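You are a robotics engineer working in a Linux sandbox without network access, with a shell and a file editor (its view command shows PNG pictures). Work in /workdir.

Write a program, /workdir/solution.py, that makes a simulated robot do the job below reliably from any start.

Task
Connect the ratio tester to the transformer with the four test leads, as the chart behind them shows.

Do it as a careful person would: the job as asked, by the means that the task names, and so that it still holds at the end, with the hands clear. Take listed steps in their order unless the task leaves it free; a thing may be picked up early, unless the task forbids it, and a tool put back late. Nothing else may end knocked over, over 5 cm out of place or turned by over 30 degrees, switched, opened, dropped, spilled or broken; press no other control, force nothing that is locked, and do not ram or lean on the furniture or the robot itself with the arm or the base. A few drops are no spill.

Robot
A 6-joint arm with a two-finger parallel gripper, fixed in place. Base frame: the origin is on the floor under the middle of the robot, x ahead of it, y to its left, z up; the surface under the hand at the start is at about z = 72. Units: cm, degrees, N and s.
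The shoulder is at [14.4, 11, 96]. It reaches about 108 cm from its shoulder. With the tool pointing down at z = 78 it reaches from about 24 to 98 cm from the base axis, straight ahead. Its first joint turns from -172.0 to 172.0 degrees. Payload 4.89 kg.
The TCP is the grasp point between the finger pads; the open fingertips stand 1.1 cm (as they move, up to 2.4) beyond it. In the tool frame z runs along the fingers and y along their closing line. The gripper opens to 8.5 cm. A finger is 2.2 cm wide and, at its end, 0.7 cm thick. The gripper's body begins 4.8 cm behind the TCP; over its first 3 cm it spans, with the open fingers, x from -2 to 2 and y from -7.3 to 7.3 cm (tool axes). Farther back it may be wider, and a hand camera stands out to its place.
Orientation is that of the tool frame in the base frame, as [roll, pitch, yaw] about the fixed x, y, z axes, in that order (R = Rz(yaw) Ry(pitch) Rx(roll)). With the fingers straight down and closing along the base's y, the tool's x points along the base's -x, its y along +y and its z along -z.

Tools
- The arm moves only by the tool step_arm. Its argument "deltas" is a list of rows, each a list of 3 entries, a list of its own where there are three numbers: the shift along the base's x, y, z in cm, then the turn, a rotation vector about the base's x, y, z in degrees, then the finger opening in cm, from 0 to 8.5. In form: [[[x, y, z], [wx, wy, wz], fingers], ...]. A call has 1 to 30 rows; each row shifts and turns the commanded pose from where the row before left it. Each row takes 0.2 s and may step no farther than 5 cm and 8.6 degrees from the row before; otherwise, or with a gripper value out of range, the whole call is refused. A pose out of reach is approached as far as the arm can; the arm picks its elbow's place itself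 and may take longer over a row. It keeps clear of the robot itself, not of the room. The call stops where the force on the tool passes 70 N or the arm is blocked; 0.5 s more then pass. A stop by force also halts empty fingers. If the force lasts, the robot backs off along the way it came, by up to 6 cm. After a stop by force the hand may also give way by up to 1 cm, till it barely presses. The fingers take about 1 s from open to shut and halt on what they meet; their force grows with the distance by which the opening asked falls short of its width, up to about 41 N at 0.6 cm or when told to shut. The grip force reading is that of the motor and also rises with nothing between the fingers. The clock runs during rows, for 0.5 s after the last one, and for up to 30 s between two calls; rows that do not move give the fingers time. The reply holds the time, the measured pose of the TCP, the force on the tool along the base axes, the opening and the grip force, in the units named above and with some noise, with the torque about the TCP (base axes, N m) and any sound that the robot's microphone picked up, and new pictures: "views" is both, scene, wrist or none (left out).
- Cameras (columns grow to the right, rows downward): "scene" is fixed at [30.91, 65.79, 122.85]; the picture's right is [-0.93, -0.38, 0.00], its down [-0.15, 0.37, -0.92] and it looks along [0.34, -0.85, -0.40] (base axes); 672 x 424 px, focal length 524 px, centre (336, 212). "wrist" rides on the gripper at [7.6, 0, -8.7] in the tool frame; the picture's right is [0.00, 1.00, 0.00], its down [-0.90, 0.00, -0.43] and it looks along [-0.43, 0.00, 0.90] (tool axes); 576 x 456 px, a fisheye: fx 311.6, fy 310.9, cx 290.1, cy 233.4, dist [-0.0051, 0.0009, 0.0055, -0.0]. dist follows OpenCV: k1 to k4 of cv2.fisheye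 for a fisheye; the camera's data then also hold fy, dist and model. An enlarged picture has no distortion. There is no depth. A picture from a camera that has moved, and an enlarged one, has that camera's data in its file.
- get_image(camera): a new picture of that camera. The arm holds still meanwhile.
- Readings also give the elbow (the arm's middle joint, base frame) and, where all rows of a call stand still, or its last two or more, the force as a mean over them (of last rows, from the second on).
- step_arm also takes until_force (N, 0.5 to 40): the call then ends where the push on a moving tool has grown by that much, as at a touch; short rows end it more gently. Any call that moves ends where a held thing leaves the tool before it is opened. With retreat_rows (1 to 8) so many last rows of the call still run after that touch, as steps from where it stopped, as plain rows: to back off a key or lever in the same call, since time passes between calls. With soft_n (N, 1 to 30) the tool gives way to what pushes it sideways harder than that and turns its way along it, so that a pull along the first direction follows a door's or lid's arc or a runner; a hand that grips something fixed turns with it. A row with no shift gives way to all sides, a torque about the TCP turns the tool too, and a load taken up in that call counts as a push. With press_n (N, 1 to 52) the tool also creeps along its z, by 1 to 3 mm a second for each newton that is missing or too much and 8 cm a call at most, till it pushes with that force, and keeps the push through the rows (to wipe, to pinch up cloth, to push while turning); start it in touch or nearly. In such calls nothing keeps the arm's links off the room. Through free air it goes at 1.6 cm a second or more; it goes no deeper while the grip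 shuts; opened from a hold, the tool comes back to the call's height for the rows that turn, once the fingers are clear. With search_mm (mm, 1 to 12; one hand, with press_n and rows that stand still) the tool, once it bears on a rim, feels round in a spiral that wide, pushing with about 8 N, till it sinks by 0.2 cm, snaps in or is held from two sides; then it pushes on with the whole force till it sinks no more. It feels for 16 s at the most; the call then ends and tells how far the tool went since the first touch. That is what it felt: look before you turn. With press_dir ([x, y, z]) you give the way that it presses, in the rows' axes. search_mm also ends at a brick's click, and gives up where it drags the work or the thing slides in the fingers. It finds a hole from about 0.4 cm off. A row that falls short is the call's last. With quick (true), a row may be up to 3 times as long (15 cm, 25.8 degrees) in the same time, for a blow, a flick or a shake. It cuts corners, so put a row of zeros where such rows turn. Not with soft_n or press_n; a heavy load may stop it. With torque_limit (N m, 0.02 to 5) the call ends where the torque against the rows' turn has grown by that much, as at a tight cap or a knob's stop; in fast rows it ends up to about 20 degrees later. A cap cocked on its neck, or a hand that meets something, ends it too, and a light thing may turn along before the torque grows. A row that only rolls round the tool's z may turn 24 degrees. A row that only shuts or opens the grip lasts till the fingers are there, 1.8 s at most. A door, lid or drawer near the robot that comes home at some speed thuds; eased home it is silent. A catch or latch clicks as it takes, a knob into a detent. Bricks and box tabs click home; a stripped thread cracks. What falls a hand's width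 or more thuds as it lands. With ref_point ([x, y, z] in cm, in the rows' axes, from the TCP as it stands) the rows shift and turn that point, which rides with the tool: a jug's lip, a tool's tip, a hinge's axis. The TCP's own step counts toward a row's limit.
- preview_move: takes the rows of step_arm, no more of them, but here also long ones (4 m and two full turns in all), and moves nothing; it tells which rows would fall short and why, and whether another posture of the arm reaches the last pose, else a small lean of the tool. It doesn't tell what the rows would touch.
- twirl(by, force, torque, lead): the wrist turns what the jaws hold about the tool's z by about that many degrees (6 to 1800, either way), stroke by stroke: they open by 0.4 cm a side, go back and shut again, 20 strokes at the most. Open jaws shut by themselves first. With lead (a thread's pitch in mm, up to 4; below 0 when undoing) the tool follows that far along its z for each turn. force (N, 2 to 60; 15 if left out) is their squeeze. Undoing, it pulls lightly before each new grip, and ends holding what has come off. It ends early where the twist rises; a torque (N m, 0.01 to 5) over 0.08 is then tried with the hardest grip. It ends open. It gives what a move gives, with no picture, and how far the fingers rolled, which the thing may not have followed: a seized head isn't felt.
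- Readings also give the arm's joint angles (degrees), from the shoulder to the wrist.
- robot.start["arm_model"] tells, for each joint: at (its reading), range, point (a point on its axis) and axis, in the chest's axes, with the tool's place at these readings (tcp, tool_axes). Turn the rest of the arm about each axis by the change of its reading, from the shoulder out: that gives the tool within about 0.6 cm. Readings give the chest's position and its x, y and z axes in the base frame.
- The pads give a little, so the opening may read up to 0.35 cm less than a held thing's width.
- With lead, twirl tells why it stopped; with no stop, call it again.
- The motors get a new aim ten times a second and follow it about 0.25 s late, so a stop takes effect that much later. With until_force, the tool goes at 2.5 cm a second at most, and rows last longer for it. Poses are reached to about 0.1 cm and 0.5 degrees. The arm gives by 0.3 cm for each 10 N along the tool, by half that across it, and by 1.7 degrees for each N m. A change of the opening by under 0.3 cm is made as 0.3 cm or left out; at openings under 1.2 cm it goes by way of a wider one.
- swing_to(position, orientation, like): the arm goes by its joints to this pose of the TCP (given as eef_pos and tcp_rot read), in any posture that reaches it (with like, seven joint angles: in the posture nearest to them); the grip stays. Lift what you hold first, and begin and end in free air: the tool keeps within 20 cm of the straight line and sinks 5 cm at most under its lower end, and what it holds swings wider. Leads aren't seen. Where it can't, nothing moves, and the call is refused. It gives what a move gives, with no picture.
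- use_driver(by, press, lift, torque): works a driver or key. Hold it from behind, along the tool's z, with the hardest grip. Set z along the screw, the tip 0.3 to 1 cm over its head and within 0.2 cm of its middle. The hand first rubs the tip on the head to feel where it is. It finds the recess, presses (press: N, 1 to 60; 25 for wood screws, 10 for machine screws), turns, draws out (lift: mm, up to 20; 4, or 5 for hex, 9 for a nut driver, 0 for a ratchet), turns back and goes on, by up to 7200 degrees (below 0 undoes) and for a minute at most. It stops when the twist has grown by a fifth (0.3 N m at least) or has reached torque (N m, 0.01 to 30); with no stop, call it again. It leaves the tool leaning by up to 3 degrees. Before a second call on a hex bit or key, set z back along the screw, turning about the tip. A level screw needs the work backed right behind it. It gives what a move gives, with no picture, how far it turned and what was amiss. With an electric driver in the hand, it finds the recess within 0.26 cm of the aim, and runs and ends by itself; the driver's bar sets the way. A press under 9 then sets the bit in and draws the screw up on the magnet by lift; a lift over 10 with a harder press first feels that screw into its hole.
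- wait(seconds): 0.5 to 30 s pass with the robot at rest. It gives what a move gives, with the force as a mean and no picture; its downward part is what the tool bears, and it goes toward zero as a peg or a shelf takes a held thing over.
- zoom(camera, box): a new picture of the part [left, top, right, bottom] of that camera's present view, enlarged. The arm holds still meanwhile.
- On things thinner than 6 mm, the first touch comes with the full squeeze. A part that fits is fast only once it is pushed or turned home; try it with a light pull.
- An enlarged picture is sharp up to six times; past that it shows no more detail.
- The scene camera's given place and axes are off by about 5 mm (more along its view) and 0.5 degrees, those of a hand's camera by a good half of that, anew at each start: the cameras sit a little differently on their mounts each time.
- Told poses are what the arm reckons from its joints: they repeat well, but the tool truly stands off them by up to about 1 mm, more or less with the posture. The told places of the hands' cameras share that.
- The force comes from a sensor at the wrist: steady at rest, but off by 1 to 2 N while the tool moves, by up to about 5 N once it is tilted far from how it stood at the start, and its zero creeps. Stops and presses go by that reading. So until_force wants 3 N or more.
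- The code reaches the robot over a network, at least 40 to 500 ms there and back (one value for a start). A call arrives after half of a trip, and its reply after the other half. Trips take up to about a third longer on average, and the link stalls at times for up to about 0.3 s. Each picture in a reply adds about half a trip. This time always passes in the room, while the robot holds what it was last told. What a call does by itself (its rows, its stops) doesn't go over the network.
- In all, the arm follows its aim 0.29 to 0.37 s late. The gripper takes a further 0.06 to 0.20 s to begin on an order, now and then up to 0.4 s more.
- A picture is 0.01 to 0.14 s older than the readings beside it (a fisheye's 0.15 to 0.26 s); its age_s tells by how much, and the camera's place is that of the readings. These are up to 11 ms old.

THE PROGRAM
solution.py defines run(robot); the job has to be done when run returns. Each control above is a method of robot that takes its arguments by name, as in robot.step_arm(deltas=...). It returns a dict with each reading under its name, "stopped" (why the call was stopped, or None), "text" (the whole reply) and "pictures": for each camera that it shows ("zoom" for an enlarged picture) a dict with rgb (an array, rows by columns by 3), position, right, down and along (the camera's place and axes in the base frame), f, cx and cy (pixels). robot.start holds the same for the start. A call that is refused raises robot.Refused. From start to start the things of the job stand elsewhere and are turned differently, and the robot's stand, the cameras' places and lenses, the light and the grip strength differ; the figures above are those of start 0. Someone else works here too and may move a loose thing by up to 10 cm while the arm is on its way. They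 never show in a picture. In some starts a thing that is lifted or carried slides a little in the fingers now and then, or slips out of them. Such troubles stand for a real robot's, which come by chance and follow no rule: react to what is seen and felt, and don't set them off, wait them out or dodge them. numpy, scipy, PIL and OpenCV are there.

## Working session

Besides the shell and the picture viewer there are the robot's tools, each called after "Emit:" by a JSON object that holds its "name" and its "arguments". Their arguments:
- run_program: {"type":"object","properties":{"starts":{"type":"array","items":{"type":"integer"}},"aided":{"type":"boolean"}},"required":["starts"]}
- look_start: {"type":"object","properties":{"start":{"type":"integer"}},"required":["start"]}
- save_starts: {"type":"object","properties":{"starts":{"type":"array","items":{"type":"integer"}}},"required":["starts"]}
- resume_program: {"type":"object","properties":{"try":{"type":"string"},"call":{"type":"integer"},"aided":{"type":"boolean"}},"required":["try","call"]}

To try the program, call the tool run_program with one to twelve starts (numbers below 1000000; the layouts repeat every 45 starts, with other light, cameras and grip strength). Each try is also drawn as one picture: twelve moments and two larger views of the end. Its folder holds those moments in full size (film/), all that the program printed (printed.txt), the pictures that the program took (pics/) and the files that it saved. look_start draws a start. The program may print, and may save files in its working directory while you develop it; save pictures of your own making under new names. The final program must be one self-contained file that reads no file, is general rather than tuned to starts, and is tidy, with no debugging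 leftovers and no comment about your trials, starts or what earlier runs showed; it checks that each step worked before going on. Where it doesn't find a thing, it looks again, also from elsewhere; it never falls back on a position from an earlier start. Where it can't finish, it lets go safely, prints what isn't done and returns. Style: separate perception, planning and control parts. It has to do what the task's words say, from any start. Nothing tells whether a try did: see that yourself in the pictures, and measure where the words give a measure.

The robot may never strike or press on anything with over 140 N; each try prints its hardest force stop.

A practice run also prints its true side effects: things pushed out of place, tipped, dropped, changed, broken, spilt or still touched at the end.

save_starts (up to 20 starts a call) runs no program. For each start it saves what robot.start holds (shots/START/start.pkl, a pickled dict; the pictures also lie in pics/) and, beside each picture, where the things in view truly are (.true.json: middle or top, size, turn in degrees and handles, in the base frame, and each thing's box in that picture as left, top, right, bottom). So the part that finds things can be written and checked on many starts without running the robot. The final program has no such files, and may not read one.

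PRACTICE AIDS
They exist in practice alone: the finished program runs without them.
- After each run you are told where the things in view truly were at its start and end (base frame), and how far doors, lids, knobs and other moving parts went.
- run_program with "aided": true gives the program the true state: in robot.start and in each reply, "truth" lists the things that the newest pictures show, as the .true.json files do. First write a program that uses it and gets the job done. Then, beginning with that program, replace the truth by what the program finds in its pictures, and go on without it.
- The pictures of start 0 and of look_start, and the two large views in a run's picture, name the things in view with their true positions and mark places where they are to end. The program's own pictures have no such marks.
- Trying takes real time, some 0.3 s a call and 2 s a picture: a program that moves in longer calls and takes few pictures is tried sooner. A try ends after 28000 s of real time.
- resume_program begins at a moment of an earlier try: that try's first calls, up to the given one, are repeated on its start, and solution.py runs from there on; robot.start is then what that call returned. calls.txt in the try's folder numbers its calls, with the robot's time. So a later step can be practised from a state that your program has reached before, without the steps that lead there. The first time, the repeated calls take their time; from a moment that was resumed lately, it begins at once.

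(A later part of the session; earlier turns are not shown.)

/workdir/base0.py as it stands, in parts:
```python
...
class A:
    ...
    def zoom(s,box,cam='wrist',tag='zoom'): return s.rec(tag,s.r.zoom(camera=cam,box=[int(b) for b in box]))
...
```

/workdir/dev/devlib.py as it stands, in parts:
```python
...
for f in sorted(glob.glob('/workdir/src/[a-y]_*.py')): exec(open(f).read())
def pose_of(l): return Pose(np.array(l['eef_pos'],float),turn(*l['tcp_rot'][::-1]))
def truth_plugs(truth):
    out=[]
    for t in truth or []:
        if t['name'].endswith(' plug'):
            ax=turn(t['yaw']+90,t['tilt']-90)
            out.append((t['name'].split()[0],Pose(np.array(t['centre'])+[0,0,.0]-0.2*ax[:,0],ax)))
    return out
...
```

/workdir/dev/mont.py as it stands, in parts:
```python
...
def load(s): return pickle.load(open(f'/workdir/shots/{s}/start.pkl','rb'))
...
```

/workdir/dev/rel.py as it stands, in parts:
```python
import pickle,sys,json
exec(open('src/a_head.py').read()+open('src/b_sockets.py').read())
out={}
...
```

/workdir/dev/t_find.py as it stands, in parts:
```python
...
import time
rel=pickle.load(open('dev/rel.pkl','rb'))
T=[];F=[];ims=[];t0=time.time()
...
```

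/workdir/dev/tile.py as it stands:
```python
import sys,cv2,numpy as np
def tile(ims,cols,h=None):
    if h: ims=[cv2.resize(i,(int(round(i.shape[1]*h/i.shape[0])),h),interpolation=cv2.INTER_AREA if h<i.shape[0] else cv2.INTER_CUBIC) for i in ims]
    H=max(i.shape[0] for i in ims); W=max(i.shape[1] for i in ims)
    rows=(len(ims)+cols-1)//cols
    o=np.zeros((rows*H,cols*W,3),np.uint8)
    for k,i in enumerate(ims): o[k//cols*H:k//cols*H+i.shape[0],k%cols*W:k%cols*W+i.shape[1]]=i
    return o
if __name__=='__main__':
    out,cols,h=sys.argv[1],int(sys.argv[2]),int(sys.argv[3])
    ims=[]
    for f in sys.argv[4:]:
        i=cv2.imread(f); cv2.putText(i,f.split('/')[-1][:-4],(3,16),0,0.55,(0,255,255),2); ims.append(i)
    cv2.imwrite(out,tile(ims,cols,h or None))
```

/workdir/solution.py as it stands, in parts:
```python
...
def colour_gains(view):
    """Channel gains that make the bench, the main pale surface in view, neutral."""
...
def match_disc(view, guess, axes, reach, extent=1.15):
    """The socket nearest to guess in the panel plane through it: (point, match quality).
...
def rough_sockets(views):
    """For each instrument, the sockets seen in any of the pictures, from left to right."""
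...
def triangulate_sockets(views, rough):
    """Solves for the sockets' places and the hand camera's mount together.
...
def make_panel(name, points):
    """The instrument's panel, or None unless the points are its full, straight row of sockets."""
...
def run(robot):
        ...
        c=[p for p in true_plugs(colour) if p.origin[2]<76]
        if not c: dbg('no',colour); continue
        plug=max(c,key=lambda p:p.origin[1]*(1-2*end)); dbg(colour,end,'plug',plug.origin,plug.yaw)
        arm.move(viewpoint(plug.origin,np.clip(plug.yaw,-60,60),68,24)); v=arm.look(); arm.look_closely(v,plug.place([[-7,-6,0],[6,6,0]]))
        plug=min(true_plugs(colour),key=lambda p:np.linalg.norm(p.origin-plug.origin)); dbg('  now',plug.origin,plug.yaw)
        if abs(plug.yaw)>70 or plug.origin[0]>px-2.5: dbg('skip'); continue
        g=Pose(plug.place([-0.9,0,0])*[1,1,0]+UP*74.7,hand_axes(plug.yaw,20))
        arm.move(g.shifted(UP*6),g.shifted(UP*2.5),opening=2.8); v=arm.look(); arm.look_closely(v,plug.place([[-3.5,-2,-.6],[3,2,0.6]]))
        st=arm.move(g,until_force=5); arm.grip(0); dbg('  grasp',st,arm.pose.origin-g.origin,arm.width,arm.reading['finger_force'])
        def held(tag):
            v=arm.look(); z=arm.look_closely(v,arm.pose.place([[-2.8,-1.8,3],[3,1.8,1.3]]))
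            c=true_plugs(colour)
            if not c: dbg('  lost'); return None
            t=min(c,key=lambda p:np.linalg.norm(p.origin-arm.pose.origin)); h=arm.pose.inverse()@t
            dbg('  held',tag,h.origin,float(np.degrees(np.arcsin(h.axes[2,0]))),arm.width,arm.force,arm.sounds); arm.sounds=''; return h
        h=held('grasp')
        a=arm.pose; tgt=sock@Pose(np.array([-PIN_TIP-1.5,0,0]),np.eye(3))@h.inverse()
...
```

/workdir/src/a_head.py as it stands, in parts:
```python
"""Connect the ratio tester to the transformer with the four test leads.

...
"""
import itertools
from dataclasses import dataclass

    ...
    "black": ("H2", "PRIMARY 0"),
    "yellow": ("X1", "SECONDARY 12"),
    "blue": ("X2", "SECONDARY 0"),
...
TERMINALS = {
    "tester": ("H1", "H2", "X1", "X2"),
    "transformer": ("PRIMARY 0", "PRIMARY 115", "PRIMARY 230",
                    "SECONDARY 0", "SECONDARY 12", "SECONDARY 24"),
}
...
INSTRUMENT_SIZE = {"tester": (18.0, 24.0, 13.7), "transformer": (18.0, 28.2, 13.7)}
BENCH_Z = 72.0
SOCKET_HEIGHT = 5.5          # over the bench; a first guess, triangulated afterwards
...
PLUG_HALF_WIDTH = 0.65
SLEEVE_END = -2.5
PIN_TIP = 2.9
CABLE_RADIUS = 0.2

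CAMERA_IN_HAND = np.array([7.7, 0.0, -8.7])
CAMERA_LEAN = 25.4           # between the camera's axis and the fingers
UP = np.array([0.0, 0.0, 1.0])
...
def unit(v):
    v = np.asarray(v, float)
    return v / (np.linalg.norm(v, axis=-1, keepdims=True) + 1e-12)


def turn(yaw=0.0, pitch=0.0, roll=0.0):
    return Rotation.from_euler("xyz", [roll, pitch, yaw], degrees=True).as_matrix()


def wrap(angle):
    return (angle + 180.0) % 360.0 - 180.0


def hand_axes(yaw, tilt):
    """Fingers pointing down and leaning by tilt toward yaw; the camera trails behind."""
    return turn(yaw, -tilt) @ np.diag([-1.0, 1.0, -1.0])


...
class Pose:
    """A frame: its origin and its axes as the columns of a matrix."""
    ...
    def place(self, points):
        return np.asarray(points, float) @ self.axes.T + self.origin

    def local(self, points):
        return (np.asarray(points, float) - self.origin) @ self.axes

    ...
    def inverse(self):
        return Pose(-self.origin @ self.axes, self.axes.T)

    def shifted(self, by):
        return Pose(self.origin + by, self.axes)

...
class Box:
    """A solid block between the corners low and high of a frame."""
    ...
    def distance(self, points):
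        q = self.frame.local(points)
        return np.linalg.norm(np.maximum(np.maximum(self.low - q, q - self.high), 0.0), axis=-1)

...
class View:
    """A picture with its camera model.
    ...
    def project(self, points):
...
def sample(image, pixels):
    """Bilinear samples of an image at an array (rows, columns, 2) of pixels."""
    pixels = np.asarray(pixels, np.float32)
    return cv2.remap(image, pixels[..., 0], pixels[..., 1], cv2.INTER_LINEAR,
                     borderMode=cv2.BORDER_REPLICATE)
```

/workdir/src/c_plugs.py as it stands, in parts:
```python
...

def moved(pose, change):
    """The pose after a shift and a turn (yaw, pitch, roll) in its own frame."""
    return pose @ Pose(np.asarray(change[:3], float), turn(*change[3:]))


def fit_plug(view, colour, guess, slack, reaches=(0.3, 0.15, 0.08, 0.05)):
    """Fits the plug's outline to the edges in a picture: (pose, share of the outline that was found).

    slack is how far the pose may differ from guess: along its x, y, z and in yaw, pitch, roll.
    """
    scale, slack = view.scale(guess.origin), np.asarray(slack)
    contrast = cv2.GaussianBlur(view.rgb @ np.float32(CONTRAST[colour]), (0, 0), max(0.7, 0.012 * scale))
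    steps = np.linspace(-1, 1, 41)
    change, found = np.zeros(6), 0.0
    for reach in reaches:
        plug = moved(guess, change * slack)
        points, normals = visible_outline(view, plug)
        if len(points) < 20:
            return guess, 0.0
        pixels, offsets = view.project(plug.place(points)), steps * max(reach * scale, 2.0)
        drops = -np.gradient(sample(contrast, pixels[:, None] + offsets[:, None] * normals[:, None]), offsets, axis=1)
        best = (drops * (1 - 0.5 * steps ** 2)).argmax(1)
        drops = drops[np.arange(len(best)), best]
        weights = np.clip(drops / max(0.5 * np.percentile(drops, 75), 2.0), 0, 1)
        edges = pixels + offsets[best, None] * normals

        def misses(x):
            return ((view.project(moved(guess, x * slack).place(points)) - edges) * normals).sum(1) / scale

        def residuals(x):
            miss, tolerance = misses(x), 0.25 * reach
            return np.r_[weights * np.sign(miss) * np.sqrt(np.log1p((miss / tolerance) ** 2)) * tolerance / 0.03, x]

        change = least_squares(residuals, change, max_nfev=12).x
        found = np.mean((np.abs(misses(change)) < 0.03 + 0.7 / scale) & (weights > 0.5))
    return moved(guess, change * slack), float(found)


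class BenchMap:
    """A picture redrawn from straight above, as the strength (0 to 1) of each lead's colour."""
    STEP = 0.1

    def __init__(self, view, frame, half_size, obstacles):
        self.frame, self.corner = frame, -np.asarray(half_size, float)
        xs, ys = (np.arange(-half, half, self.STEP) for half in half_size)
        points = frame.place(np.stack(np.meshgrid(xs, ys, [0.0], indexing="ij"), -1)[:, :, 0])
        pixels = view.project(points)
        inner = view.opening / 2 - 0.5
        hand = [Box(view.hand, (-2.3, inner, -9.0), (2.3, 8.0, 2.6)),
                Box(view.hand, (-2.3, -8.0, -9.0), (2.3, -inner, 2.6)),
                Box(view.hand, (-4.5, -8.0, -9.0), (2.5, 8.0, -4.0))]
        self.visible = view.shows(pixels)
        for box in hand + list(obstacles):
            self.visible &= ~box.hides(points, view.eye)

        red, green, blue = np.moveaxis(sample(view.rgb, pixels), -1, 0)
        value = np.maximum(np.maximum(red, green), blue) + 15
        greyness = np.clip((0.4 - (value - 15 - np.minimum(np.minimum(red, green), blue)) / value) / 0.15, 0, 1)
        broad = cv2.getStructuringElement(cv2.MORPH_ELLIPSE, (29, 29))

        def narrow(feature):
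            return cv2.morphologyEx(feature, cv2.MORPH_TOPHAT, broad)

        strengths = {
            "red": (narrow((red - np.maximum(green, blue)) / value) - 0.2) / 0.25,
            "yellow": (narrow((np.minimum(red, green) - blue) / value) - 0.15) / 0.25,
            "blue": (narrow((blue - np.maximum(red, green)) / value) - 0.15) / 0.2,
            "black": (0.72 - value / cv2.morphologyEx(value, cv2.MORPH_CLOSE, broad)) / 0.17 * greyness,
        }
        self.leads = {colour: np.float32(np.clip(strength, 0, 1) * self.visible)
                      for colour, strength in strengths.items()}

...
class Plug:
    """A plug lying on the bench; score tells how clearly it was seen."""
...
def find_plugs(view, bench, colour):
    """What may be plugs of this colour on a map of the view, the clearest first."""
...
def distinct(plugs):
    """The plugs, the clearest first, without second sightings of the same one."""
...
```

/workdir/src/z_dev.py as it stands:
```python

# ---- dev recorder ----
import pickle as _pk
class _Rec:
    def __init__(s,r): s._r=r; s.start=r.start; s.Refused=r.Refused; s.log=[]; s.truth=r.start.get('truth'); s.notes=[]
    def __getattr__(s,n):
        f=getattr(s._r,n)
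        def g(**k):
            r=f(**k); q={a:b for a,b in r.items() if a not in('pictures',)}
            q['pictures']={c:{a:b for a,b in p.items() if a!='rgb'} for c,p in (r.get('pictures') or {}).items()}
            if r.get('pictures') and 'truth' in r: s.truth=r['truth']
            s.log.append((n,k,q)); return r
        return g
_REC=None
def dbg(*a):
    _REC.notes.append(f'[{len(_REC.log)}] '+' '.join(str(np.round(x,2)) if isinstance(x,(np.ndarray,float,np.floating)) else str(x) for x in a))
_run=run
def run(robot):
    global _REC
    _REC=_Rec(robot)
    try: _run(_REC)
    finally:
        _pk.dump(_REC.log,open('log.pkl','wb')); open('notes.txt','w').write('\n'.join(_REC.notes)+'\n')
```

```bash
cd /workdir && python - <<'E'
s=open('src/a_head.py').read()
s=s.replace('import itertools\n','import functools\nimport itertools\n')
open('src/a_head.py','w').write(s)

s=open('src/c_plugs.py').read()
s=s.replace('''def moved(pose, change):''','''def hues(rgb):
    """How red, yellow and blue the colours are, and their brightness."""
    red, green, blue = np.moveaxis(rgb, -1, 0)
    value = rgb.max(-1) + 15
    return {"red": (red - np.maximum(green, blue)) / value,
            "yellow": (np.minimum(red, green) - blue) / value,
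            "blue": (blue - np.maximum(red, green)) / value}, value


def plug_colours(view, plug):
    """The colour that each of some spots on the plug's top has; None where it is no lead's."""
    spots = list(itertools.product(np.linspace(-1.3, 1.0, 8), (-0.3, 0.0, 0.3), (0.5,)))
    tints, value = hues(sample(view.rgb, view.project(plug.place([spots])))[0])
    dark = value < 0.68 * (np.percentile(view.rgb.max(-1), 90) + 15)
    return [next((colour for colour in tints if tints[colour][spot] > 0.25), "black" if dark[spot] else None)
            for spot in range(len(spots))]


def moved(pose, change):''')
s=s.replace('''    return moved(guess, change * slack), float(found)
''','''    plug = moved(guess, change * slack)
    colours = plug_colours(view, plug)
    return plug, float(found) if colours.count(colour) > 0.35 * len(colours) else 0.0


def fit_held_plug(view, colour, held):
    """The plug's pose in the hand, or None; held is where it was last known to sit."""
    slack = (0.5, 0.3, 0.5, 0.5, 10, 0.5)
    guess = view.hand @ held
    plug, found = fit_plug(view, colour, guess, slack)
    if found < 0.85:
        slides = itertools.product((0, -0.6, 0.6), (0, -0.5, 0.5), (0, -20, 20))
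        plug, found = max((fit_plug(view, colour, moved(guess, (x, 0, z, 0, pitch, 0)), slack)
                           for x, z, pitch in slides), key=lambda fit: fit[1])
    dbg('    held fit', found, (view.hand.inverse() @ plug).origin, float(np.degrees(np.arcsin((view.hand.inverse() @ plug).axes[2, 0]))), 'err', terr(colour, plug))  # dev
    return view.hand.inverse() @ plug if found > 0.6 else None


def plug_gap(view, colour, socket):
    """How far the plug in a socket stands off its seat, or None if no such plug is seen there."""
    seat = PIN_LENGTH - PIN_TIP
    plug, found = max((fit_plug(view, colour, moved(socket, (seat - gap, 0, 0)), (0.5, 0.2, 0.05, 2, 2, 3))
                       for gap in (0.0, 0.5, 1.0)), key=lambda fit: fit[1])
    dbg('    gap fit', colour, found, seat - socket.local(plug.origin)[0])  # dev
    return seat - socket.local(plug.origin)[0] if found > 0.5 else None
''')
a=s.index("        red, green, blue = np.moveaxis(sample(view.rgb, pixels)"); b=s.index("        self.leads = {")
s=s[:a]+'''        tints, value = hues(sample(view.rgb, pixels))
        broad = cv2.getStructuringElement(cv2.MORPH_ELLIPSE, (29, 29))
        strengths = {colour: (cv2.morphologyEx(np.maximum(tint, 0), cv2.MORPH_TOPHAT, broad) - 0.17) / 0.22
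                     for colour, tint in tints.items()}
        grey = np.clip((0.25 - np.max(list(tints.values()), axis=0)) / 0.1, 0, 1)
        strengths["black"] = grey * (0.72 - value / cv2.morphologyEx(value, cv2.MORPH_CLOSE, broad)) / 0.17
'''+s[b:]
s+='''

def trace_cable(bench, plug):
    """Frames along a plug's cable, every half cm from its sleeve on, with x toward the plug."""
    here, frames = moved(plug.pose, (SLEEVE_END, 0, 0)), []
    bends = np.arange(-30, 31, 5)
    ahead = np.outer(np.linspace(0.3, 1.8, 6), (-1, 0, 0))
    lost = 0
    while len(frames) < 32 and lost < 4:
        turned = [moved(here, (0, 0, 0, bend, 0, 0)) for bend in bends]
        strength = np.array([bench.strength(plug.colour, frame.place(ahead)).mean() for frame in turned])
        best = np.argmax(strength - 0.1 * (bends / 30) ** 2)
        here = moved(turned[best], (-0.5, 0, 0))
        across = np.outer(np.linspace(-0.4, 0.4, 9), (0, 1, 0))
        profile = bench.strength(plug.colour, here.place(across))
        here = moved(here, profile @ across / (profile.sum() + 0.5))
        lost = lost + 1 if profile.sum() < 1.5 else 0
        frames.append(None if lost else here)
    return frames


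def clutter(bench, colour, frame, along, half_width, own_half_width):
    """The area in cm2 that other leads, or other parts of this one, cover round a frame's x axis."""
    xs, ys = np.arange(*along, bench.STEP), np.arange(-half_width, half_width, bench.STEP)
    spots = np.stack(np.meshgrid(xs, ys, [0.0], indexing="ij"), -1)[:, :, 0]
    beside = np.abs(spots[..., 1]) > own_half_width
    covered = np.max([bench.strength(other, frame.place(spots)) * (beside if other in (colour, "black") else 1)
                      for other in CHART], axis=0)
    return float((covered > 0.6).sum()) * bench.STEP ** 2
'''
open('src/c_plugs.py','w').write(s)
s=open('src/a_head.py').read()
s=s.replace('PIN_TIP = 2.9\n','PIN_TIP = 2.9\nPIN_LENGTH = 1.4\n')
open('src/a_head.py','w').write(s)
E
cat > src/d_plan.py <<'E'


# ======================================================================
# Planning
# ======================================================================

GRASP_TILT = 20.0            # leans the hand's body away from the panel that the plug goes into
GRASP_OPENING = 2.3
FINGER_REACH = 2.35          # fingertips beyond the TCP when nearly shut
FINGER_HALF_WIDTH = 1.1
SHELTER = 5.5                # this near a panel, a loose plug is clear of the cables that leave it

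# Sections through the nearly shut hand: (z, least x, most x, half width in y) in the tool frame.
HAND_SECTIONS = np.array([(-16.0, -6.0, 6.0, 4.5), (-10.0, -5.0, 10.5, 4.5), (-7.8, -4.0, 10.0, 4.2),
                          (-7.7, -2.0, 2.0, 7.1), (-5.5, -2.0, 2.0, 7.1), (-1.5, -1.4, 1.4, 3.3),
                          (FINGER_REACH, -FINGER_HALF_WIDTH, FINGER_HALF_WIDTH, 1.9)])


def _hand_surface():
    points = []
    for z in np.r_[HAND_SECTIONS[:, 0], np.arange(-16.0, FINGER_REACH)]:
        least, most, half = (np.interp(z, HAND_SECTIONS[:, 0], column) for column in HAND_SECTIONS.T[1:])
        for share in np.linspace(0, 1, 12):
            x, y = least + share * (most - least), half * (2 * share - 1)
            points += [(x, -half, z), (x, half, z), (least, y, z), (most, y, z)]
    return np.array(points)


HAND_SURFACE = _hand_surface()


def clearance(hand, boxes):
    points = hand.place(HAND_SURFACE)
    return min(box.distance(points).min() for box in boxes)


class Site:
    """The instruments on their bench, and which sockets have their plug."""

    def __init__(self, panels):
        self.instruments = [panel.box for panel in panels]
        self.panels = panels
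        self.sockets = {label: socket for panel in panels for label, socket in panel.sockets.items()}
        places = np.array([socket.origin for socket in self.sockets.values()])
        self.front = places[:, 0].min()
        self.left, self.right = places[:, 1].max(), places[:, 1].min()
        self.bench = places[:, 2].mean() - SOCKET_HEIGHT
        self.plug_z = self.bench + PLUG_HALF_WIDTH
        self.clear_z = self.bench + max(size[2] for size in INSTRUMENT_SIZE.values()) + FINGER_REACH + 2.0
        self.plugged = set()

    @property
    def obstacles(self):
        length = PIN_TIP - PIN_LENGTH - SLEEVE_END
        return self.instruments + [Box(self.sockets[label], (-length, -0.8, -0.8), (0.0, 0.8, 0.8))
                                   for label in self.plugged]

    def open_sockets(self, colour):
        return [label for label in CHART[colour] if label not in self.plugged]


def viewpoint(target, yaw, elevation, distance):
    """The hand's pose at which its camera looks straight at a point."""
    axes = hand_axes(yaw, 90 - CAMERA_LEAN - elevation)
    return Pose(target - distance * turn(yaw, elevation)[:, 0] - axes @ CAMERA_IN_HAND, axes)


def overhead(x, y, z, yaw=0.0, tilt=0.0):
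    """The hand's pose at height z that has its camera over a spot."""
    axes = hand_axes(yaw, tilt)
    return Pose(np.r_[np.array([x, y]) - (axes @ CAMERA_IN_HAND)[:2], z], axes)


def search_stations(site):
    """Hand poses from which to look for loose plugs: the usual ones, and further ones."""
    middle, z = (site.left + site.right) / 2, site.clear_z + 9
    usual = [(-16, middle + 3), (-12, site.left + 10), (-16, site.right + 4)]
    further = [(-16, site.left - 8), (-5, site.left + 20), (-10, site.right - 14),
               (-22, site.left + 4), (-22, middle - 8), (-7, middle + 4)]
    return [[overhead(site.front + x, y, z) for x, y in spots] for spots in (usual, further)]


def cover_risk(site, start, end, plug):
    """The chance that a loose plug ends up under a cable whose end goes from y = start to a socket at y = end."""
    x, y, _ = plug.pose.origin
    if abs(y - end) < 3.0:
        return 1.0
    if min(start, end) - 1.5 < y < max(start, end) + 1.5:
        return 0.3 if x > site.front - SHELTER - 1.5 else 1.0
    return 0.0


def next_connection(site, plugs, postponed):
    """The plug and socket to do next, in an order that lays few cables over plugs still loose."""

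    def cost(plug, label, others):
        start, end = plug.pose.origin[1], site.sockets[label].origin[1]
        stretch = sum(max(abs(other.pose.origin[1] - end) - 22, 0) for other in others if other.colour == plug.colour)
        return 0.01 * abs(end - start) + 0.05 * stretch + sum(cover_risk(site, start, end, other) for other in others)

    def options(loose, taken):
        for plug in (plug for plug in plugs if plug in loose):
            for label in site.open_sockets(plug.colour):
                if label not in taken:
                    rest = loose - {plug}
                    yield cost(plug, label, rest) + least_cost(rest, taken | {label}), plug, label

    @functools.lru_cache(maxsize=None)
    def least_cost(loose, taken):
        return min((option[0] for option in options(loose, taken)), default=0.0)

    return min(options(frozenset(plugs), frozenset()), key=lambda o: o[0] + 10 * (o[1] in postponed))[1:]


def plugs_in_the_way(site, plugs, plug, label):
    start, end = plug.pose.origin[1], site.sockets[label].origin[1]
    return [other for other in plugs if other is not plug and cover_risk(site, start, end, other) >= 1.0]


def parking_spot(site, colour, start, others):
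    """A plug pose near a panel and near y = start, between the lanes that the cables will take."""
    lanes = [site.sockets[label].origin[1] for other, labels in CHART.items() for label in labels
             if other != colour or label in site.plugged]

    def cost(y):
        spot = np.array([site.front - SHELTER, y, site.plug_z])
        total = 0.1 * abs(y - start) + sum(2 * max(4.2 - abs(y - lane), 0) for lane in lanes)
        for other in others:
            total += 2 * max(4.5 - np.linalg.norm((other.pose.origin - spot) * (0.4, 1, 0)), 0)
            total += 2 * (min(start, y) < other.pose.origin[1] < max(start, y))
        return total

    y = min(np.arange(site.right - 10, site.left + 10, 0.25), key=cost)
    return Pose(np.array([site.front - SHELTER, y, site.plug_z]), np.eye(3))


def grasp_at(site, spot, tilt, gap):
    """The hand's pose with the middle of its fingertips over a frame, and their lowest edge gap over the bench."""
    axes = hand_axes(spot.yaw, tilt)
    height = site.bench + gap - (axes @ (FINGER_HALF_WIDTH, 0, FINGER_REACH))[2]
    return Pose(np.r_[(spot.origin - FINGER_REACH * axes[:, 2])[:2], height], axes)


def body_grasp(site, plug):
    return grasp_at(site, moved(plug, (-0.15, 0, 0)), GRASP_TILT, 0.15)


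def cable_grasp(site, bench, plug):
    """Where to take a plug's cable and where to pull it so that the plug comes free, or None."""
    choices = []
    for index, frame in enumerate(trace_cable(bench, plug)):
        if frame is None or index < 5:
            continue
        hand = grasp_at(site, Pose(frame.origin, turn(wrap(2 * frame.yaw) / 2)), 3.0, 0.0)
        if clearance(hand, site.obstacles) < 0.8:
            continue
        pull = (frame.origin - plug.pose.origin) * (1, 1, 0)
        pull += 1.0 * unit(pull)
        pull[0] = min(pull[0], site.front - SHELTER - plug.pose.origin[0])
        end = hand.shifted(pull + 1.5 * UP)
        if clearance(end, site.obstacles) > 0.8:
            near = clutter(bench, plug.colour, frame, (-1.6, 1.6), 1.3, 0.55)
            around = clutter(bench, plug.colour, frame, (-3.5, 2.0), 2.0, 1.0)
            choices.append((5 * near + around + 0.03 * index, hand, end))
    return min(choices, key=lambda choice: choice[0])[1:] if choices else None


def pin_at(socket, held, depth):
    """The hand's pose that has the held plug's pin this deep in a socket."""
    return moved(socket, (depth - PIN_TIP, 0, 0)) @ held.inverse()


def can_insert(site, socket, held):
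    """Whether the plug sits firmly enough in the hand, and so that the hand stays clear of the panel."""
    tilt = np.degrees(np.arcsin(held.axes[2, 0]))
    return (6 < tilt < 34 and held.origin[2] < FINGER_REACH + 0.4 and abs(held.origin[0]) < 1.2
            and clearance(pin_at(socket, held, PIN_LENGTH), site.instruments) > 0.15)


def carry_path(site, start, end):
    """Hand poses from start to end: up, back from the instruments, across, and down."""
    z = site.bench + SOCKET_HEIGHT + 5.5
    back = site.front - 7.0 - 3.0 * abs(start.axes[0, 1])
    x = min(start.origin[0], back)
    return [Pose(np.r_[start.origin[:2], z], start.axes), Pose(np.array([x, start.origin[1], z]), start.axes),
            Pose(np.array([min(end.origin[0], back), end.origin[1], z]), end.axes),
            Pose(np.r_[end.origin[:2], z - 1.0], end.axes), end]
E
cat > src/e_arm.py <<'E'


# ======================================================================
# Control: the arm and its hand camera
# ======================================================================

class Arm:
    """Moves in terms of poses, and pictures as calibrated views."""

    def __init__(self, robot):
        self.robot = robot
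        self.reading = robot.start
        self.opening = float(np.clip(robot.start["width"], 0.0, 8.5))
        self.mount, self.gains = np.zeros(6), np.ones(3)
        self.lens = self.view(robot.start["pictures"]["wrist"])
        self.sounds = ""

    @property
    def pose(self):
        return Pose(np.array(self.reading["eef_pos"], float), turn(*self.reading["tcp_rot"][::-1]))

    @property
    def force(self):
        return np.array(self.reading["contact_force"], float)

    @property
    def width(self):
        return self.reading["width"]

    def _note(self, reply):
        if "eef_pos" in reply:
            self.reading = reply
        self.sounds += str(reply.get("heard") or "")
        return reply

    def _run(self, rows, **options):
        """Runs rows of step_arm; returns why they stopped, or None."""
        for first in range(0, len(rows), 30):
            stopped = self._note(self.robot.step_arm(deltas=rows[first:first + 30], **options))["stopped"]
            if stopped:
                return stopped
        return None

    def move(self, *poses, step=4.0, opening=None, **options):
        if opening is not None:
            self.opening = opening
        rows, here = [], self.pose
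        for pose in poses:
            shift = pose.origin - here.origin
            spin = Rotation.from_matrix(pose.axes @ here.axes.T).as_rotvec(degrees=True)
            count = int(np.ceil(max(np.linalg.norm(shift) / step, np.linalg.norm(spin) / 7.0) - 1e-6))
            rows += [[(shift / max(count, 1)).tolist(), (spin / max(count, 1)).tolist(), self.opening]] * count
            here = pose
        return self._run(rows, **options)

    def shift(self, by, **options):
        return self.move(self.pose.shifted(np.asarray(by, float)), **options)

    def stand(self, count=1, **options):
        return self._run([[[0.0] * 3, [0.0] * 3, self.opening]] * count, **options)

    def grip(self, opening):
        self.opening = opening
        self.stand()

    def view(self, picture):
        return View(picture, self.mount, self.gains, self.pose, self.width)

    def look(self):
        self._note(self.robot.wait(seconds=0.5))
        return self.view(self._note(self.robot.get_image(camera="wrist"))["pictures"]["wrist"])

    def look_closely(self, points):
        """An enlarged picture of the given points."""
        self._note(self.robot.wait(seconds=0.5))
        pixels = self.lens.project(self.lens.hand.place(self.pose.local(points)))
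        height, width = self.lens.rgb.shape[:2]
        half = min(max(np.ptp(pixels, axis=0).max() / 2, 48), height / 2 - 1)
        middle = np.clip((pixels.min(0) + pixels.max(0)) / 2, half, (width - half, height - half))
        box = [int(round(v)) for v in (*(middle - half), *(middle + half))]
        return self.view(self._note(self.robot.zoom(camera="wrist", box=box))["pictures"]["zoom"])
E
cat > src/f_job.py <<'E'


# ======================================================================
# Control: the job
# ======================================================================

ARM_STIFFNESS = 33.0         # N for each cm that the arm gives
STAND_OFF = 1.6              # between pin and panel while both are measured
MOST_PUSH = 42.0
MOST_STEPS = 45


def survey(arm):
    """Finds both instruments' sockets and calibrates the hand camera on them; None if that fails."""
    views, rough = [], {}
    for index, (x, y) in enumerate([(45, -22), (45, 0), (45, -44), (55, -22), (38, -22)]):
        arm.move(Pose(np.array([x, y, BENCH_Z + 36]), hand_axes(0, 22)), opening=8.5)
        view = arm.look()
        if index == 0:
            arm.gains = colour_gains(view)
        for name, points in rough_sockets([arm.view(view.picture)]).items():
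            if len(points) > len(rough.get(name, [])):
                rough[name] = points
        if all(len(rough.get(name, [])) >= 3 for name in TERMINALS):
            break
    if len(rough) < len(TERMINALS):
        return None
    for stations in ([(-35, 32, 24), (0, 62, 26), (35, 32, 24), (0, 22, 24)],
                     [(-20, 45, 28), (0, 35, 28), (20, 45, 28)],
                     [(-25, 25, 25), (0, 50, 24), (25, 25, 25)]):
        for name, points in rough.items():
            for station in stations:
                arm.move(viewpoint(np.median(points, axis=0), *station))
                views.append(arm.look())
        mount, sockets = triangulate_sockets(views, rough_sockets(views))
        panels = [make_panel(name, points) for name, points in sockets.items()]
        if all(panels):
            arm.mount = mount
            return Site(panels)
        rough = {name: sockets[name] or points for name, points in rough.items()}
    return None


class Job:
    """Connects the leads one plug at a time, looking at the bench anew before each."""

    def __init__(self, arm, site):
        self.arm, self.site = arm, site
        self.setbacks = []       # plugs that could not be picked up where they lay
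        self.parkings = []       # colours of the plugs that were moved out of a cable's way
        self.snags = []          # colours of the leads that caught on something when carried

    def work(self):
        """Does the job as far as it can; returns the sockets that are left without a seated plug."""
        site, checked = self.site, False
        for _ in range(MOST_STEPS):
            plugs = self.search()
            if plugs:
                self.advance(plugs)
                checked = False
            elif checked:
                break
            else:
                self.check_sockets()
                checked = True
        return [label for colour in CHART for label in site.open_sockets(colour)]

    def advance(self, plugs):
        """Connects one plug, or first moves one aside that its cable would cover."""
        site = self.site
        plug, label = next_connection(site, plugs, [other for other in plugs if self.setbacks_of(other) >= 2])
        in_the_way = [other for other in plugs_in_the_way(site, plugs, plug, label)
                      if self.parkings.count(other.colour) < 2]
        if in_the_way:
            plug, label = in_the_way[0], None
        dbg('STEP', plug.colour, plug.pose.origin[:2] - (site.front, site.left), round(plug.pose.yaw), '->', label or 'park')  # dev
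        others = [other for other in plugs if other is not plug]
        if label is None:
            self.parkings.append(plug.colour)
        held = self.pick_up(plug)
        if held is None:
            self.setbacks.append(plug)
        elif label is None:
            self.put_down(held, parking_spot(site, plug.colour, plug.pose.origin[1], others))
        else:
            self.connect(plug, held, label, others)

    def setbacks_of(self, plug):
        return sum(other.colour == plug.colour and np.linalg.norm(other.pose.origin - plug.pose.origin) < 2.0
                   for other in self.setbacks)

    def travel(self, pose, opening=8.5):
        """Moves the empty hand to a pose, above the instruments."""
        here = self.arm.pose
        if here.origin[2] < self.site.clear_z - 0.5:
            self.arm.move(Pose(np.r_[here.origin[:2], self.site.clear_z], here.axes))
        self.arm.move(Pose(np.r_[pose.origin[:2], max(pose.origin[2], self.site.clear_z)], pose.axes), pose,
                      opening=opening)

    # ---- looking

    def search(self):
        """The loose plugs that are still wanted."""
        site, seen = self.site, []
        wanted = {colour: len(site.open_sockets(colour)) for colour in CHART if site.open_sockets(colour)}

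        def best(score):
            return [plug for colour, count in wanted.items()
                    for plug in [p for p in seen if p.colour == colour and p.score > score][:count]]

        for stations, enough in zip(search_stations(site), (0.82, 0.72)):
            while stations and len(best(enough)) < sum(wanted.values()):
                stations.sort(key=lambda station: abs(station.origin[1] - self.arm.pose.origin[1]))
                self.travel(stations.pop(0))
                view = self.arm.look()
                middle = Pose(np.array([view.eye[0] + 6, view.eye[1], site.plug_z]), np.eye(3))
                bench = BenchMap(view, middle, (24, 36), site.obstacles)
                seen = distinct(seen + [plug for colour in wanted for plug in find_plugs(view, bench, colour)
                                        if self.setbacks_of(plug) < 5])
        dbg('seen', ' '.join(f'{p.colour}({p.pose.origin[0] - site.front:.0f},{p.pose.origin[1] - site.left:.0f}|{p.pose.yaw:.0f}){p.score:.2f}' for p in seen if p.score > 0.55))  # dev
        return best(0.55)

    def inspect(self, plug):
        """The plug as seen from right above with a map of what lies round it; (None, None) if it is gone."""
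        site = self.site
        x, y, _ = plug.pose.place((-4, 0, 0))
        self.travel(overhead(x, y, site.clear_z, np.clip(plug.pose.yaw, -45, 45), -8.0))
        view = self.arm.look_closely(plug.pose.place(list(itertools.product((-15, 5), (-7, 7), (0,)))))
        bench = BenchMap(view, Pose(np.array([x, y, site.plug_z]), np.eye(3)), (14, 14), site.obstacles)
        for seen in find_plugs(view, bench, plug.colour):
            if seen.score > 0.55 and np.linalg.norm(seen.pose.origin - plug.pose.origin) < 2.0:
                return seen, bench
        return None, None

    def check_sockets(self):
        """Looks at every connection, and presses home a plug that stands off its seat."""
        site = self.site
        for label, colour in sorted(((label, colour) for colour in CHART for label in CHART[colour]),
                                    key=lambda pair: -site.sockets[pair[0]].origin[1]):
            socket, gap = site.sockets[label], None
            for back, aside in ((5, 0), (9, 3), (9, -3)):
                x, y, _ = socket.place((-back, aside, 0))
                self.travel(overhead(x, y, site.clear_z))
                gap = plug_gap(self.arm.look_closely(socket.place([(-6, -3, 0), (1, 3, 0)])), colour, socket)
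                if gap is not None:
                    break
            site.plugged.discard(label)
            if gap is not None and (gap < 0.3 or self.press_home(colour, socket, gap)):
                site.plugged.add(label)

    # ---- handling

    def holds_plug(self):
        return abs(self.arm.width - 2 * PLUG_HALF_WIDTH) < 0.2

    def pick_up(self, sighting):
        """Grasps a plug and returns its pose in the hand. One that is hard to get at is pulled free instead."""
        plug, bench = self.inspect(sighting)
        if plug is None:
            dbg('  gone')  # dev
            return None
        reachable = clearance(body_grasp(self.site, plug.pose), self.site.obstacles) > 0.7 and abs(plug.pose.yaw) < 120
        covered = clutter(bench, plug.colour, plug.pose, (-2.8, 2.6), 1.45, 0.95) > 0.3
        dbg('  inspect', plug.score, 'err', terr(plug.colour, plug.pose), 'clear', clearance(body_grasp(self.site, plug.pose), self.site.obstacles), 'clutter', clutter(bench, plug.colour, plug.pose, (-2.8, 2.6), 1.45, 0.95))  # dev
        if not reachable or covered != (self.setbacks_of(sighting) % 2 == 1):
            pull = cable_grasp(self.site, bench, plug)
            if pull is not None:
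                self.pull_cable(*pull)
            if pull is not None or not reachable:
                return None
        return self.grasp(plug)

    def grasp(self, plug):
        arm, site = self.arm, self.site
        self.travel(body_grasp(site, plug.pose).shifted(6 * UP), GRASP_OPENING)
        arm.shift(-3.5 * UP, until_force=6)
        view = arm.look_closely(plug.pose.place([(-3.5, -2, -0.6), (3, 2, 0.6)]))
        pose, found = fit_plug(view, plug.colour, plug.pose, (0.5, 0.4, 0.03, 10, 1, 1))
        dbg('  pregrasp', found, plug.pose.local(pose.origin), 'err', terr(plug.colour, pose))  # dev
        if found < 0.4:
            return None
        hand = body_grasp(site, pose)
        arm.move(hand.shifted(2 * UP))
        if arm.move(hand, step=0.5, until_force=5):
            arm.shift(0.1 * UP)
        short = arm.pose.origin[2] - hand.origin[2]
        if short < 0.7:
            arm.grip(0.0)
            dbg('  grasp', short, arm.width, arm.reading['finger_force'])  # dev
            if self.holds_plug():
                return arm.pose.inverse() @ Pose(pose.origin, turn(pose.yaw))
            arm.grip(GRASP_OPENING + 0.5)
        dbg('  grasp FAILED', short)  # dev
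        return None

    def pull_cable(self, hand, end):
        arm = self.arm
        self.travel(hand.shifted(6 * UP), 1.7)
        arm.move(hand.shifted(1.0 * UP), until_force=6)
        if arm.move(hand.shifted(-0.3 * UP), step=0.2, until_force=4):
            arm.shift(0.12 * UP)
        arm.grip(0.0)
        dbg('  PULL', arm.pose.origin - hand.origin, arm.width, arm.force, end.origin - hand.origin)  # dev
        if 0.1 < arm.width < 0.6:
            arm.move(arm.pose.shifted(0.8 * UP), end, end.shifted(-1.2 * UP), until_force=7)
            dbg('   pulled', arm.pose.origin - end.origin, arm.width, arm.force)  # dev
        arm.grip(2.0)

    def carry(self, end, most_pull):
        """Carries the held plug to a hand pose; False if its lead caught or it left the fingers."""
        stopped = self.arm.move(*carry_path(self.site, self.arm.pose, end), until_force=most_pull)
        if stopped: dbg('  CARRY', stopped[:90], self.arm.width, self.arm.force, self.arm.pose.origin - end.origin)  # dev
        return self.holds_plug() and np.linalg.norm(self.arm.pose.origin - end.origin) < 1.0

    def put_down(self, held, spot):
        """Lays the held plug on the bench at a spot, or as near to it as its lead allows."""
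        arm = self.arm
        hand = Pose(spot.origin - hand_axes(spot.yaw, GRASP_TILT) @ held.origin, hand_axes(spot.yaw, GRASP_TILT))
        if self.holds_plug():
            self.carry(hand.shifted(2 * UP), 12)
        if self.holds_plug():
            arm.shift((hand.origin[2] - 0.1 - arm.pose.origin[2]) * UP, step=0.5, until_force=4)
        dbg('  put down', spot.origin[:2] - (self.site.front, self.site.left), arm.pose.origin - hand.origin, arm.width)  # dev
        arm.grip(GRASP_OPENING + 0.5)

    def connect(self, plug, held, label, others):
        """Takes the held plug to its socket and seats it; lays it down again if that fails."""
        arm, site = self.arm, self.site
        socket = site.sockets[label]
        if not self.carry(pin_at(socket, held, -STAND_OFF), 7 + 5 * min(self.snags.count(plug.colour), 3)):
            if self.holds_plug():
                self.snags.append(plug.colour)
            self.put_down(held, parking_spot(site, plug.colour, plug.pose.origin[1], others))
            return
        for _ in range(4):
            view = arm.look_closely(np.vstack([(arm.pose @ held).place([(-3, -1.5, -0.7), (-3, 1.5, -0.7)]),
                                               socket.place([(0, 0, 1.4)])]))
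            measured = fit_held_plug(view, plug.colour, held) if self.holds_plug() else None
            if measured is None or not can_insert(site, socket, measured):
                dbg('  UNFIT')  # dev
                break
            steady = np.linalg.norm(measured.place((PIN_TIP, 0, 0)) - held.place((PIN_TIP, 0, 0))) < 0.45
            held = measured
            hole, quality = match_disc(view, socket.origin, socket.axes, 0.45, extent=0.6)
            dbg('    hole', quality, hole - socket.origin, steady)  # dev
            if steady and self.insert(Pose(hole, socket.axes) if quality > 0.7 else socket, held):
                site.plugged.add(label)
                self.let_go(socket)
                return
            arm.move(pin_at(socket, held, -STAND_OFF), step=1.0)
        self.put_down(held, parking_spot(site, plug.colour, socket.origin[1], others))

    def insert(self, socket, held):
        """Finds the hole and pushes the plug home. If it does not snap in, it is drawn out again."""
        arm, forward = self.arm, socket.axes[:, 0]

        def tip():
            return socket.local((arm.pose @ held).place((PIN_TIP, 0, 0)))

        arm.sounds = ""
        arm.move(pin_at(socket, held, -0.5))
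        arm.move(pin_at(socket, held, 0.7), step=0.2, until_force=6)
        dbg('    in', tip(), arm.force)  # dev
        if tip()[0] < 0.45:
            arm.stand(3, press_n=10, search_mm=5, press_dir=forward.tolist())
            dbg('    SEARCH', tip(), arm.force)  # dev
            arm.move(pin_at(moved(socket, tip() * (0, 1, 1)), held, tip()[0]))
        if tip()[0] > 0.45 and self.push(forward):
            dbg('    seated', tip())  # dev
            return True
        dbg('    NOT SEATED', tip(), arm.sounds)  # dev
        arm.shift(-(tip()[0] + 1.0) * forward, step=0.5)
        return False

    def push(self, forward):
        """Pushes the held plug on till it has snapped in and bears on its seat, then eases off."""
        arm, start = self.arm, self.arm.pose.origin
        for _ in range(12):
            arm.shift(0.25 * forward)
            push = -arm.force @ forward
            if (push > (18 if "snap" in arm.sounds else MOST_PUSH) or not self.holds_plug()
                    or (arm.pose.origin - start) @ forward > PIN_LENGTH + 0.3):
                break
        dbg('    push', _ + 1, arm.force, arm.sounds)  # dev
        arm.shift(-max(push - 2, 0) / ARM_STIFFNESS * forward)
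        return arm.sounds.rfind("snap") > arm.sounds.rfind("pop")

    def let_go(self, socket):
        self.arm.grip(GRASP_OPENING + 0.3)
        self.arm.shift(socket.axes @ (-1.0, 0.0, 3.0))

    def press_home(self, colour, socket, gap):
        """Grasps a plug that hangs in its socket and pushes it in; True if it then sits on its seat."""
        arm = self.arm
        plug = moved(socket, (PIN_LENGTH - PIN_TIP - gap, 0, 0))
        hand = body_grasp(self.site, plug).shifted((plug.origin[2] - self.site.plug_z) * UP)
        self.travel(hand.shifted(socket.axes @ (-1.0, 0.0, 4.0)), GRASP_OPENING + 0.3)
        arm.move(hand, until_force=5)
        arm.grip(0.0)
        arm.sounds = ""
        snapped = self.holds_plug() and self.push(socket.axes[:, 0])
        arm.grip(GRASP_OPENING + 0.3)
        gap = plug_gap(arm.look_closely(socket.place([(-5, -2, -0.7), (0, 2, 1.2)])), colour, socket)
        self.let_go(socket)
        dbg('  PRESS HOME', snapped, gap)  # dev
        return snapped or (gap is not None and gap < 0.3)

    def withdraw(self):
        """Lays down what the hand may still hold and lifts it clear."""
        arm, site = self.arm, self.site
        if arm.opening == 0.0 and self.holds_plug():
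            arm.shift((min(site.front - 9 - arm.pose.origin[0], 0), 0, 0), until_force=10)
            arm.shift((site.bench + FINGER_REACH - arm.pose.origin[2]) * UP, until_force=4)
        arm.grip(max(arm.opening, GRASP_OPENING + 0.3))
        self.travel(search_stations(site)[0][0])


def run(robot):
    arm = Arm(robot)
    site = survey(arm)
    if site is None:
        print("Not done: the sockets of the tester and the transformer were not found.")
        return
    dbg('site', site.front, site.left, site.bench, arm.mount)  # dev
    job = Job(arm, site)
    try:
        missing = job.work()
    except robot.Refused as refusal:
        print("The robot refused a call:", refusal)
        missing = [label for colour in CHART for label in site.open_sockets(colour)]
    job.withdraw()
    print("Not done: no seated plug in " + ", ".join(missing) if missing else "All four leads are connected.")
E
cat >> src/z_dev.py <<'E'
def terr(colour,pose):
    c=[t for t in (_REC.truth or []) if t['name']==colour+' plug']
    if not c: return '-'
    t=min(c,key=lambda t:np.linalg.norm(np.array(t['centre'])-pose.origin))
    return np.r_[pose.axes.T@(pose.place([.2,0,0])-t['centre']),wrap(2*(pose.yaw-t['yaw']-90))/2]
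E
python - <<'E'
s=open('/workdir/src/z_dev.py').read()
s=s.replace("    finally:\n","    finally:\n        print('events:',', '.join(f'{k} {n}' for k in ('STEP','-> park','gone','FAILED','PULL','CARRY','UNFIT','SEARCH','NOT SEATED','PRESS HOME') if (n:=sum(k in l for l in _REC.notes))))\n")
s=s.replace("def dbg(*a):\n","def dbg(*a):\n    if _REC is None: return\n").replace("(_REC.truth or [])","(_REC and _REC.truth or [])")
open('/workdir/src/z_dev.py','w').write(s)
s=open('/workdir/dev/devlib.py').read()
s=s.replace("def pose_of","def dbg(*a): print(*a)\ndef terr(*a): return ''\ndef pose_of",1); open('/workdir/dev/devlib.py','w').write(s)
E
cat > dev/build.sh <<'E'
#!/bin/sh
cd /workdir
if [ "$1" = final ]; then cat src/[a-f]_*.py | grep -v '  # dev$' > solution.py; else cat src/[a-f]_*.py src/z_dev.py > solution.py; fi
python -c "import ast;ast.parse(open('solution.py').read())" && wc -l solution.py
E
chmod +x dev/build.sh; dev/build.sh
cat > dev/t_plan.py <<'E'
from devlib import *
import time
rel=pickle.load(open('dev/rel.pkl','rb'))
def site_of(h):
    off={'tester':[0,-5,-10,-15],'transformer':[-28,-32.3,-36.6,-42.4,-46.7,-51]}
    return Site([make_panel(n,[np.array([h[0],h[1]+o,77.5]) for o in off[n]]) for n in off])
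for s,(h,L) in rel.items():
    site=site_of(h); plugs=[Plug(c,p,1) for c,p in truth_plugs(L)]; out=[]; parks=[]
    un=[f'{p.colour}{clearance(body_grasp(site,p.pose),site.obstacles):.1f}' for p in plugs if clearance(body_grasp(site,p.pose),site.obstacles)<1]
    while plugs:
        p,l=next_connection(site,plugs,[]); w=[o for o in plugs_in_the_way(site,plugs,p,l) if parks.count(o.colour)<2]
        nm=lambda p:(p.colour[0] if p.colour!='black' else 'k')+f'{p.pose.origin[1]-h[1]:.0f}'
        if w:
            q=w[0]; a=nm(q); q.pose=parking_spot(site,q.colour,q.pose.origin[1],[o for o in plugs if o is not q]); parks.append(q.colour); out.append(f'[{a}>{q.pose.origin[1]-h[1]:.0f}]')
        else: out.append(nm(p)+'>'+l.replace('PRIMARY ','P').replace('SECONDARY ','S')); plugs.remove(p); site.plugged.add(l)
    print(s,' '.join(out),un or '')
E
time python dev/t_plan.py
```

```text
1222 solution.py
0 r1>H1 k-9>H2 [y-24>-24] k-20>P0 b-45>S0 y-35>S12 y-24>X1 r12>P230 b-56>X2 
1 r-2>H1 k-9>H2 b-49>S0 y-28>S12 k-20>P0 y-39>X1 r-14>P230 b-60>X2 
2 r-1>H1 k-10>H2 b-42>S0 y-37>S12 y-26>X1 k-21>P0 r10>P230 b-53>X2 
3 r3>H1 k-7>H2 [y-27>-24] k-18>P0 y-38>S12 y-24>X1 r13>P230 b-50>S0 b-61>X2 
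4 r-4>H1 [y-25>-24] k-9>H2 k-19>P0 b-41>S0 y-36>S12 y-24>X1 r7>P230 b-50>X2 
5 r2>H1 k-8>H2 b-42>S0 y-35>S12 y-24>X1 k-19>P0 r14>P230 b-54>X2 
7 r2>H1 [b-46>-51] y-39>S12 b-51>S0 [y-28>-32] k-11>H2 k-21>P0 y-32>X1 r12>P230 b-55>X2 
8 r-2>H1 k-8>H2 b-44>S0 y-37>S12 y-25>X1 k-19>P0 r9>P230 b-55>X2 
9 r-1>H1 k-10>H2 y-15>X1 y-26>S12 k-21>P0 r10>P230 b-52>S0 b-62>X2 
10 [y-28>-24] r2>H1 k-6>H2 k-17>P0 b-45>S0 y-39>S12 y-24>X1 b-34>X2 r13>P230 
11 r-1>H1 b-48>S0 [y-26>-24] k-8>H2 k-18>P0 y-36>S12 y-24>X1 r10>P230 b-59>X2 
12 r-4>H1 k-9>H2 y-18>X1 b-48>S0 y-30>S12 k-20>P0 r7>P230 b-59>X2 
13 r11>H1 b-49>S0 y-36>S12 [y-26>-24] k-7>H2 k-18>P0 y-24>X1 r22>P230 b-60>X2 
14 r6>H1 k-8>H2 [y-29>-32] k-19>P0 y-40>X1 b-48>S0 y-32>S12 r17>P230 b-60>X2 
15 r7>H1 k-13>H2 y-17>X1 y-28>S12 k-24>P0 r18>P230 b-52>S0 b-61>X2 ['red0.0']
16 k-7>H2 k-18>P0 y-21>X1 b-48>S0 y-33>S12 b-59>X2 r6>H1 r16>P230 ['red0.0']
17 r-3>H1 k-10>H2 b-43>S0 y-38>S12 y-27>X1 k-22>P0 r8>P230 b-53>X2 
18 r7>H1 k-8>H2 b-44>S0 [y-25>-24] k-19>P0 y-37>S12 y-24>X1 r18>P230 b-55>X2 ['red0.0']
19 r-7>H1 [y-29>-32] k-13>H2 k-24>P0 y-40>X1 b-44>S0 y-32>S12 r4>P230 b-55>X2 
20 r13>H1 k-8>H2 b-46>S0 y-34>S12 y-23>X1 k-19>P0 r23>P230 b-57>X2 
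21 r6>H1 k-7>H2 b-49>S0 y-35>S12 [k-19>-19] y-25>X1 k-19>P0 r17>P230 b-60>X2 
22 k-10>H2 [y-25>-32] r-0>H1 k-21>P0 b-47>S0 y-36>S12 y-32>X1 r9>P230 b-57>X2 
23 r11>H1 k-13>H2 [b-49>-51] k-23>P0 y-42>S12 y-31>X1 r20>P230 b-51>S0 b-59>X2 ['red0.0']
24 r2>H1 k-5>H2 [y-30>-32] k-16>P0 y-41>X1 b-45>S0 y-32>S12 r13>P230 b-56>X2 
26 r7>H1 k-9>H2 b-45>S0 [y-25>-24] k-18>P0 y-36>S12 y-24>X1 r18>P230 b-55>X2 ['red0.0']
27 r1>H1 k-7>H2 b-46>S0 y-38>S12 y-27>X1 k-17>P0 r12>P230 b-57>X2 
28 r-0>H1 k-5>H2 [y-29>-32] k-16>P0 y-40>S12 y-32>X1 r10>P230 b-50>S0 b-61>X2 
29 k-9>H2 [b-44>-51] y-41>S12 y-30>X1 k2>P0 r11>H1 r21>P230 b-51>S0 b-55>X2 
30 r-2>H1 k-7>H2 b-44>S0 y-35>S12 y-25>X1 k-18>P0 r9>P230 b-54>X2 
31 k-8>H2 b-43>S0 [y-27>-24] r-1>H1 k-19>P0 b-34>X2 y-38>S12 r-12>P230 y-24>X1 
32 r-6>H1 k-11>H2 [y-30>-32] k-22>P0 y-41>X1 b-49>S0 y-32>S12 r5>P230 b-59>X2 
33 r9>H1 k-12>H2 [y-29>-32] k-22>P0 [b-48>-51] y-40>S12 b-51>S0 y-32>X1 b-37>X2 r20>P230 ['red0.0']
35 b-42>S0 y-28>S12 r-5>H1 k-11>H2 k-22>P0 y-39>X1 r6>P230 b-52>X2 
36 k-11>H2 b-47>S0 y-34>S12 y-23>X1 r3>H1 k-21>P0 r12>P230 b-57>X2 
37 r-0>H1 k-9>H2 y-37>S12 y-27>X1 k-21>P0 r8>P230 b-50>S0 b-61>X2 
38 r-4>H1 k-11>H2 [b-48>-51] y-40>S12 b-51>S0 [y-29>-32] k-22>P0 y-32>X1 r6>P230 b-59>X2 
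39 r9>H1 k-10>H2 [y-26>-32] k-21>P0 b-44>S0 y-36>S12 y-32>X1 r18>P230 b-55>X2 
40 k-10>H2 y-14>X1 b-40>S0 y-24>S12 r5>H1 k-21>P0 r14>P230 b-51>X2 
41 r2>H1 b-42>S0 y-25>S12 k-17>P0 y-36>X1 b-53>X2 k-7>H2 r9>P230 
42 r-2>H1 k-9>H2 [b-48>-51] y-41>S12 b-37>S0 r-13>P230 y-31>X1 k-20>P0 b-51>X2 
43 k-12>H2 y-41>X1 b-45>S0 y-30>S12 k-0>P0 r18>H1 b-55>X2 
44 r4>H1 k-5>H2 k-16>P0 b-46>S0 y-35>S12 y-24>X1 r15>P230 b-56>X2 
real	0m3.257s
user	0m3.270s
sys	0m0.088s
```

```bash
cd /workdir && python - <<'E'
s=open('src/d_plan.py').read()
a=s.index("        stretch = sum("); b=s.index("    def options(")
s=s[:a]+'''        total = 0.01 * abs(end - start) + sum(cover_risk(site, start, end, other) for other in others)
        for mate in (other.pose.origin[1] for other in others if other.colour == plug.colour):
            total += 0.05 * max(abs(mate - end) - 22, 0) + 1.5 * (min(start, end) < mate < max(start, end))
        return total

'''+s[b:]
open('src/d_plan.py','w').write(s)
E
python dev/t_plan.py | sed -n '2p;14p;18p;28p;33p'; dev/build.sh
```

```text
1 r-2>H1 [y-28>-32] k-9>H2 k-20>P0 b-49>S0 y-39>S12 r-14>P230 y-32>X1 b-60>X2 
14 r6>H1 k-8>H2 [y-29>-32] [b-48>-51] k-19>P0 y-40>S12 y-32>X1 r17>P230 b-51>S0 b-60>X2 
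18 r7>H1 k-8>H2 b-44>S0 [y-25>-24] k-19>P0 y-37>S12 y-24>X1 r18>P230 b-55>X2 ['red0.0']
29 k-9>H2 [b-44>-51] y-41>S12 y-30>X1 k2>P0 r11>H1 r21>P230 b-51>S0 b-55>X2 
35 r-5>H1 k-11>H2 [y-28>-32] k-22>P0 b-42>S0 y-39>S12 y-32>X1 r6>P230 b-52>X2 
1224 solution.py
```

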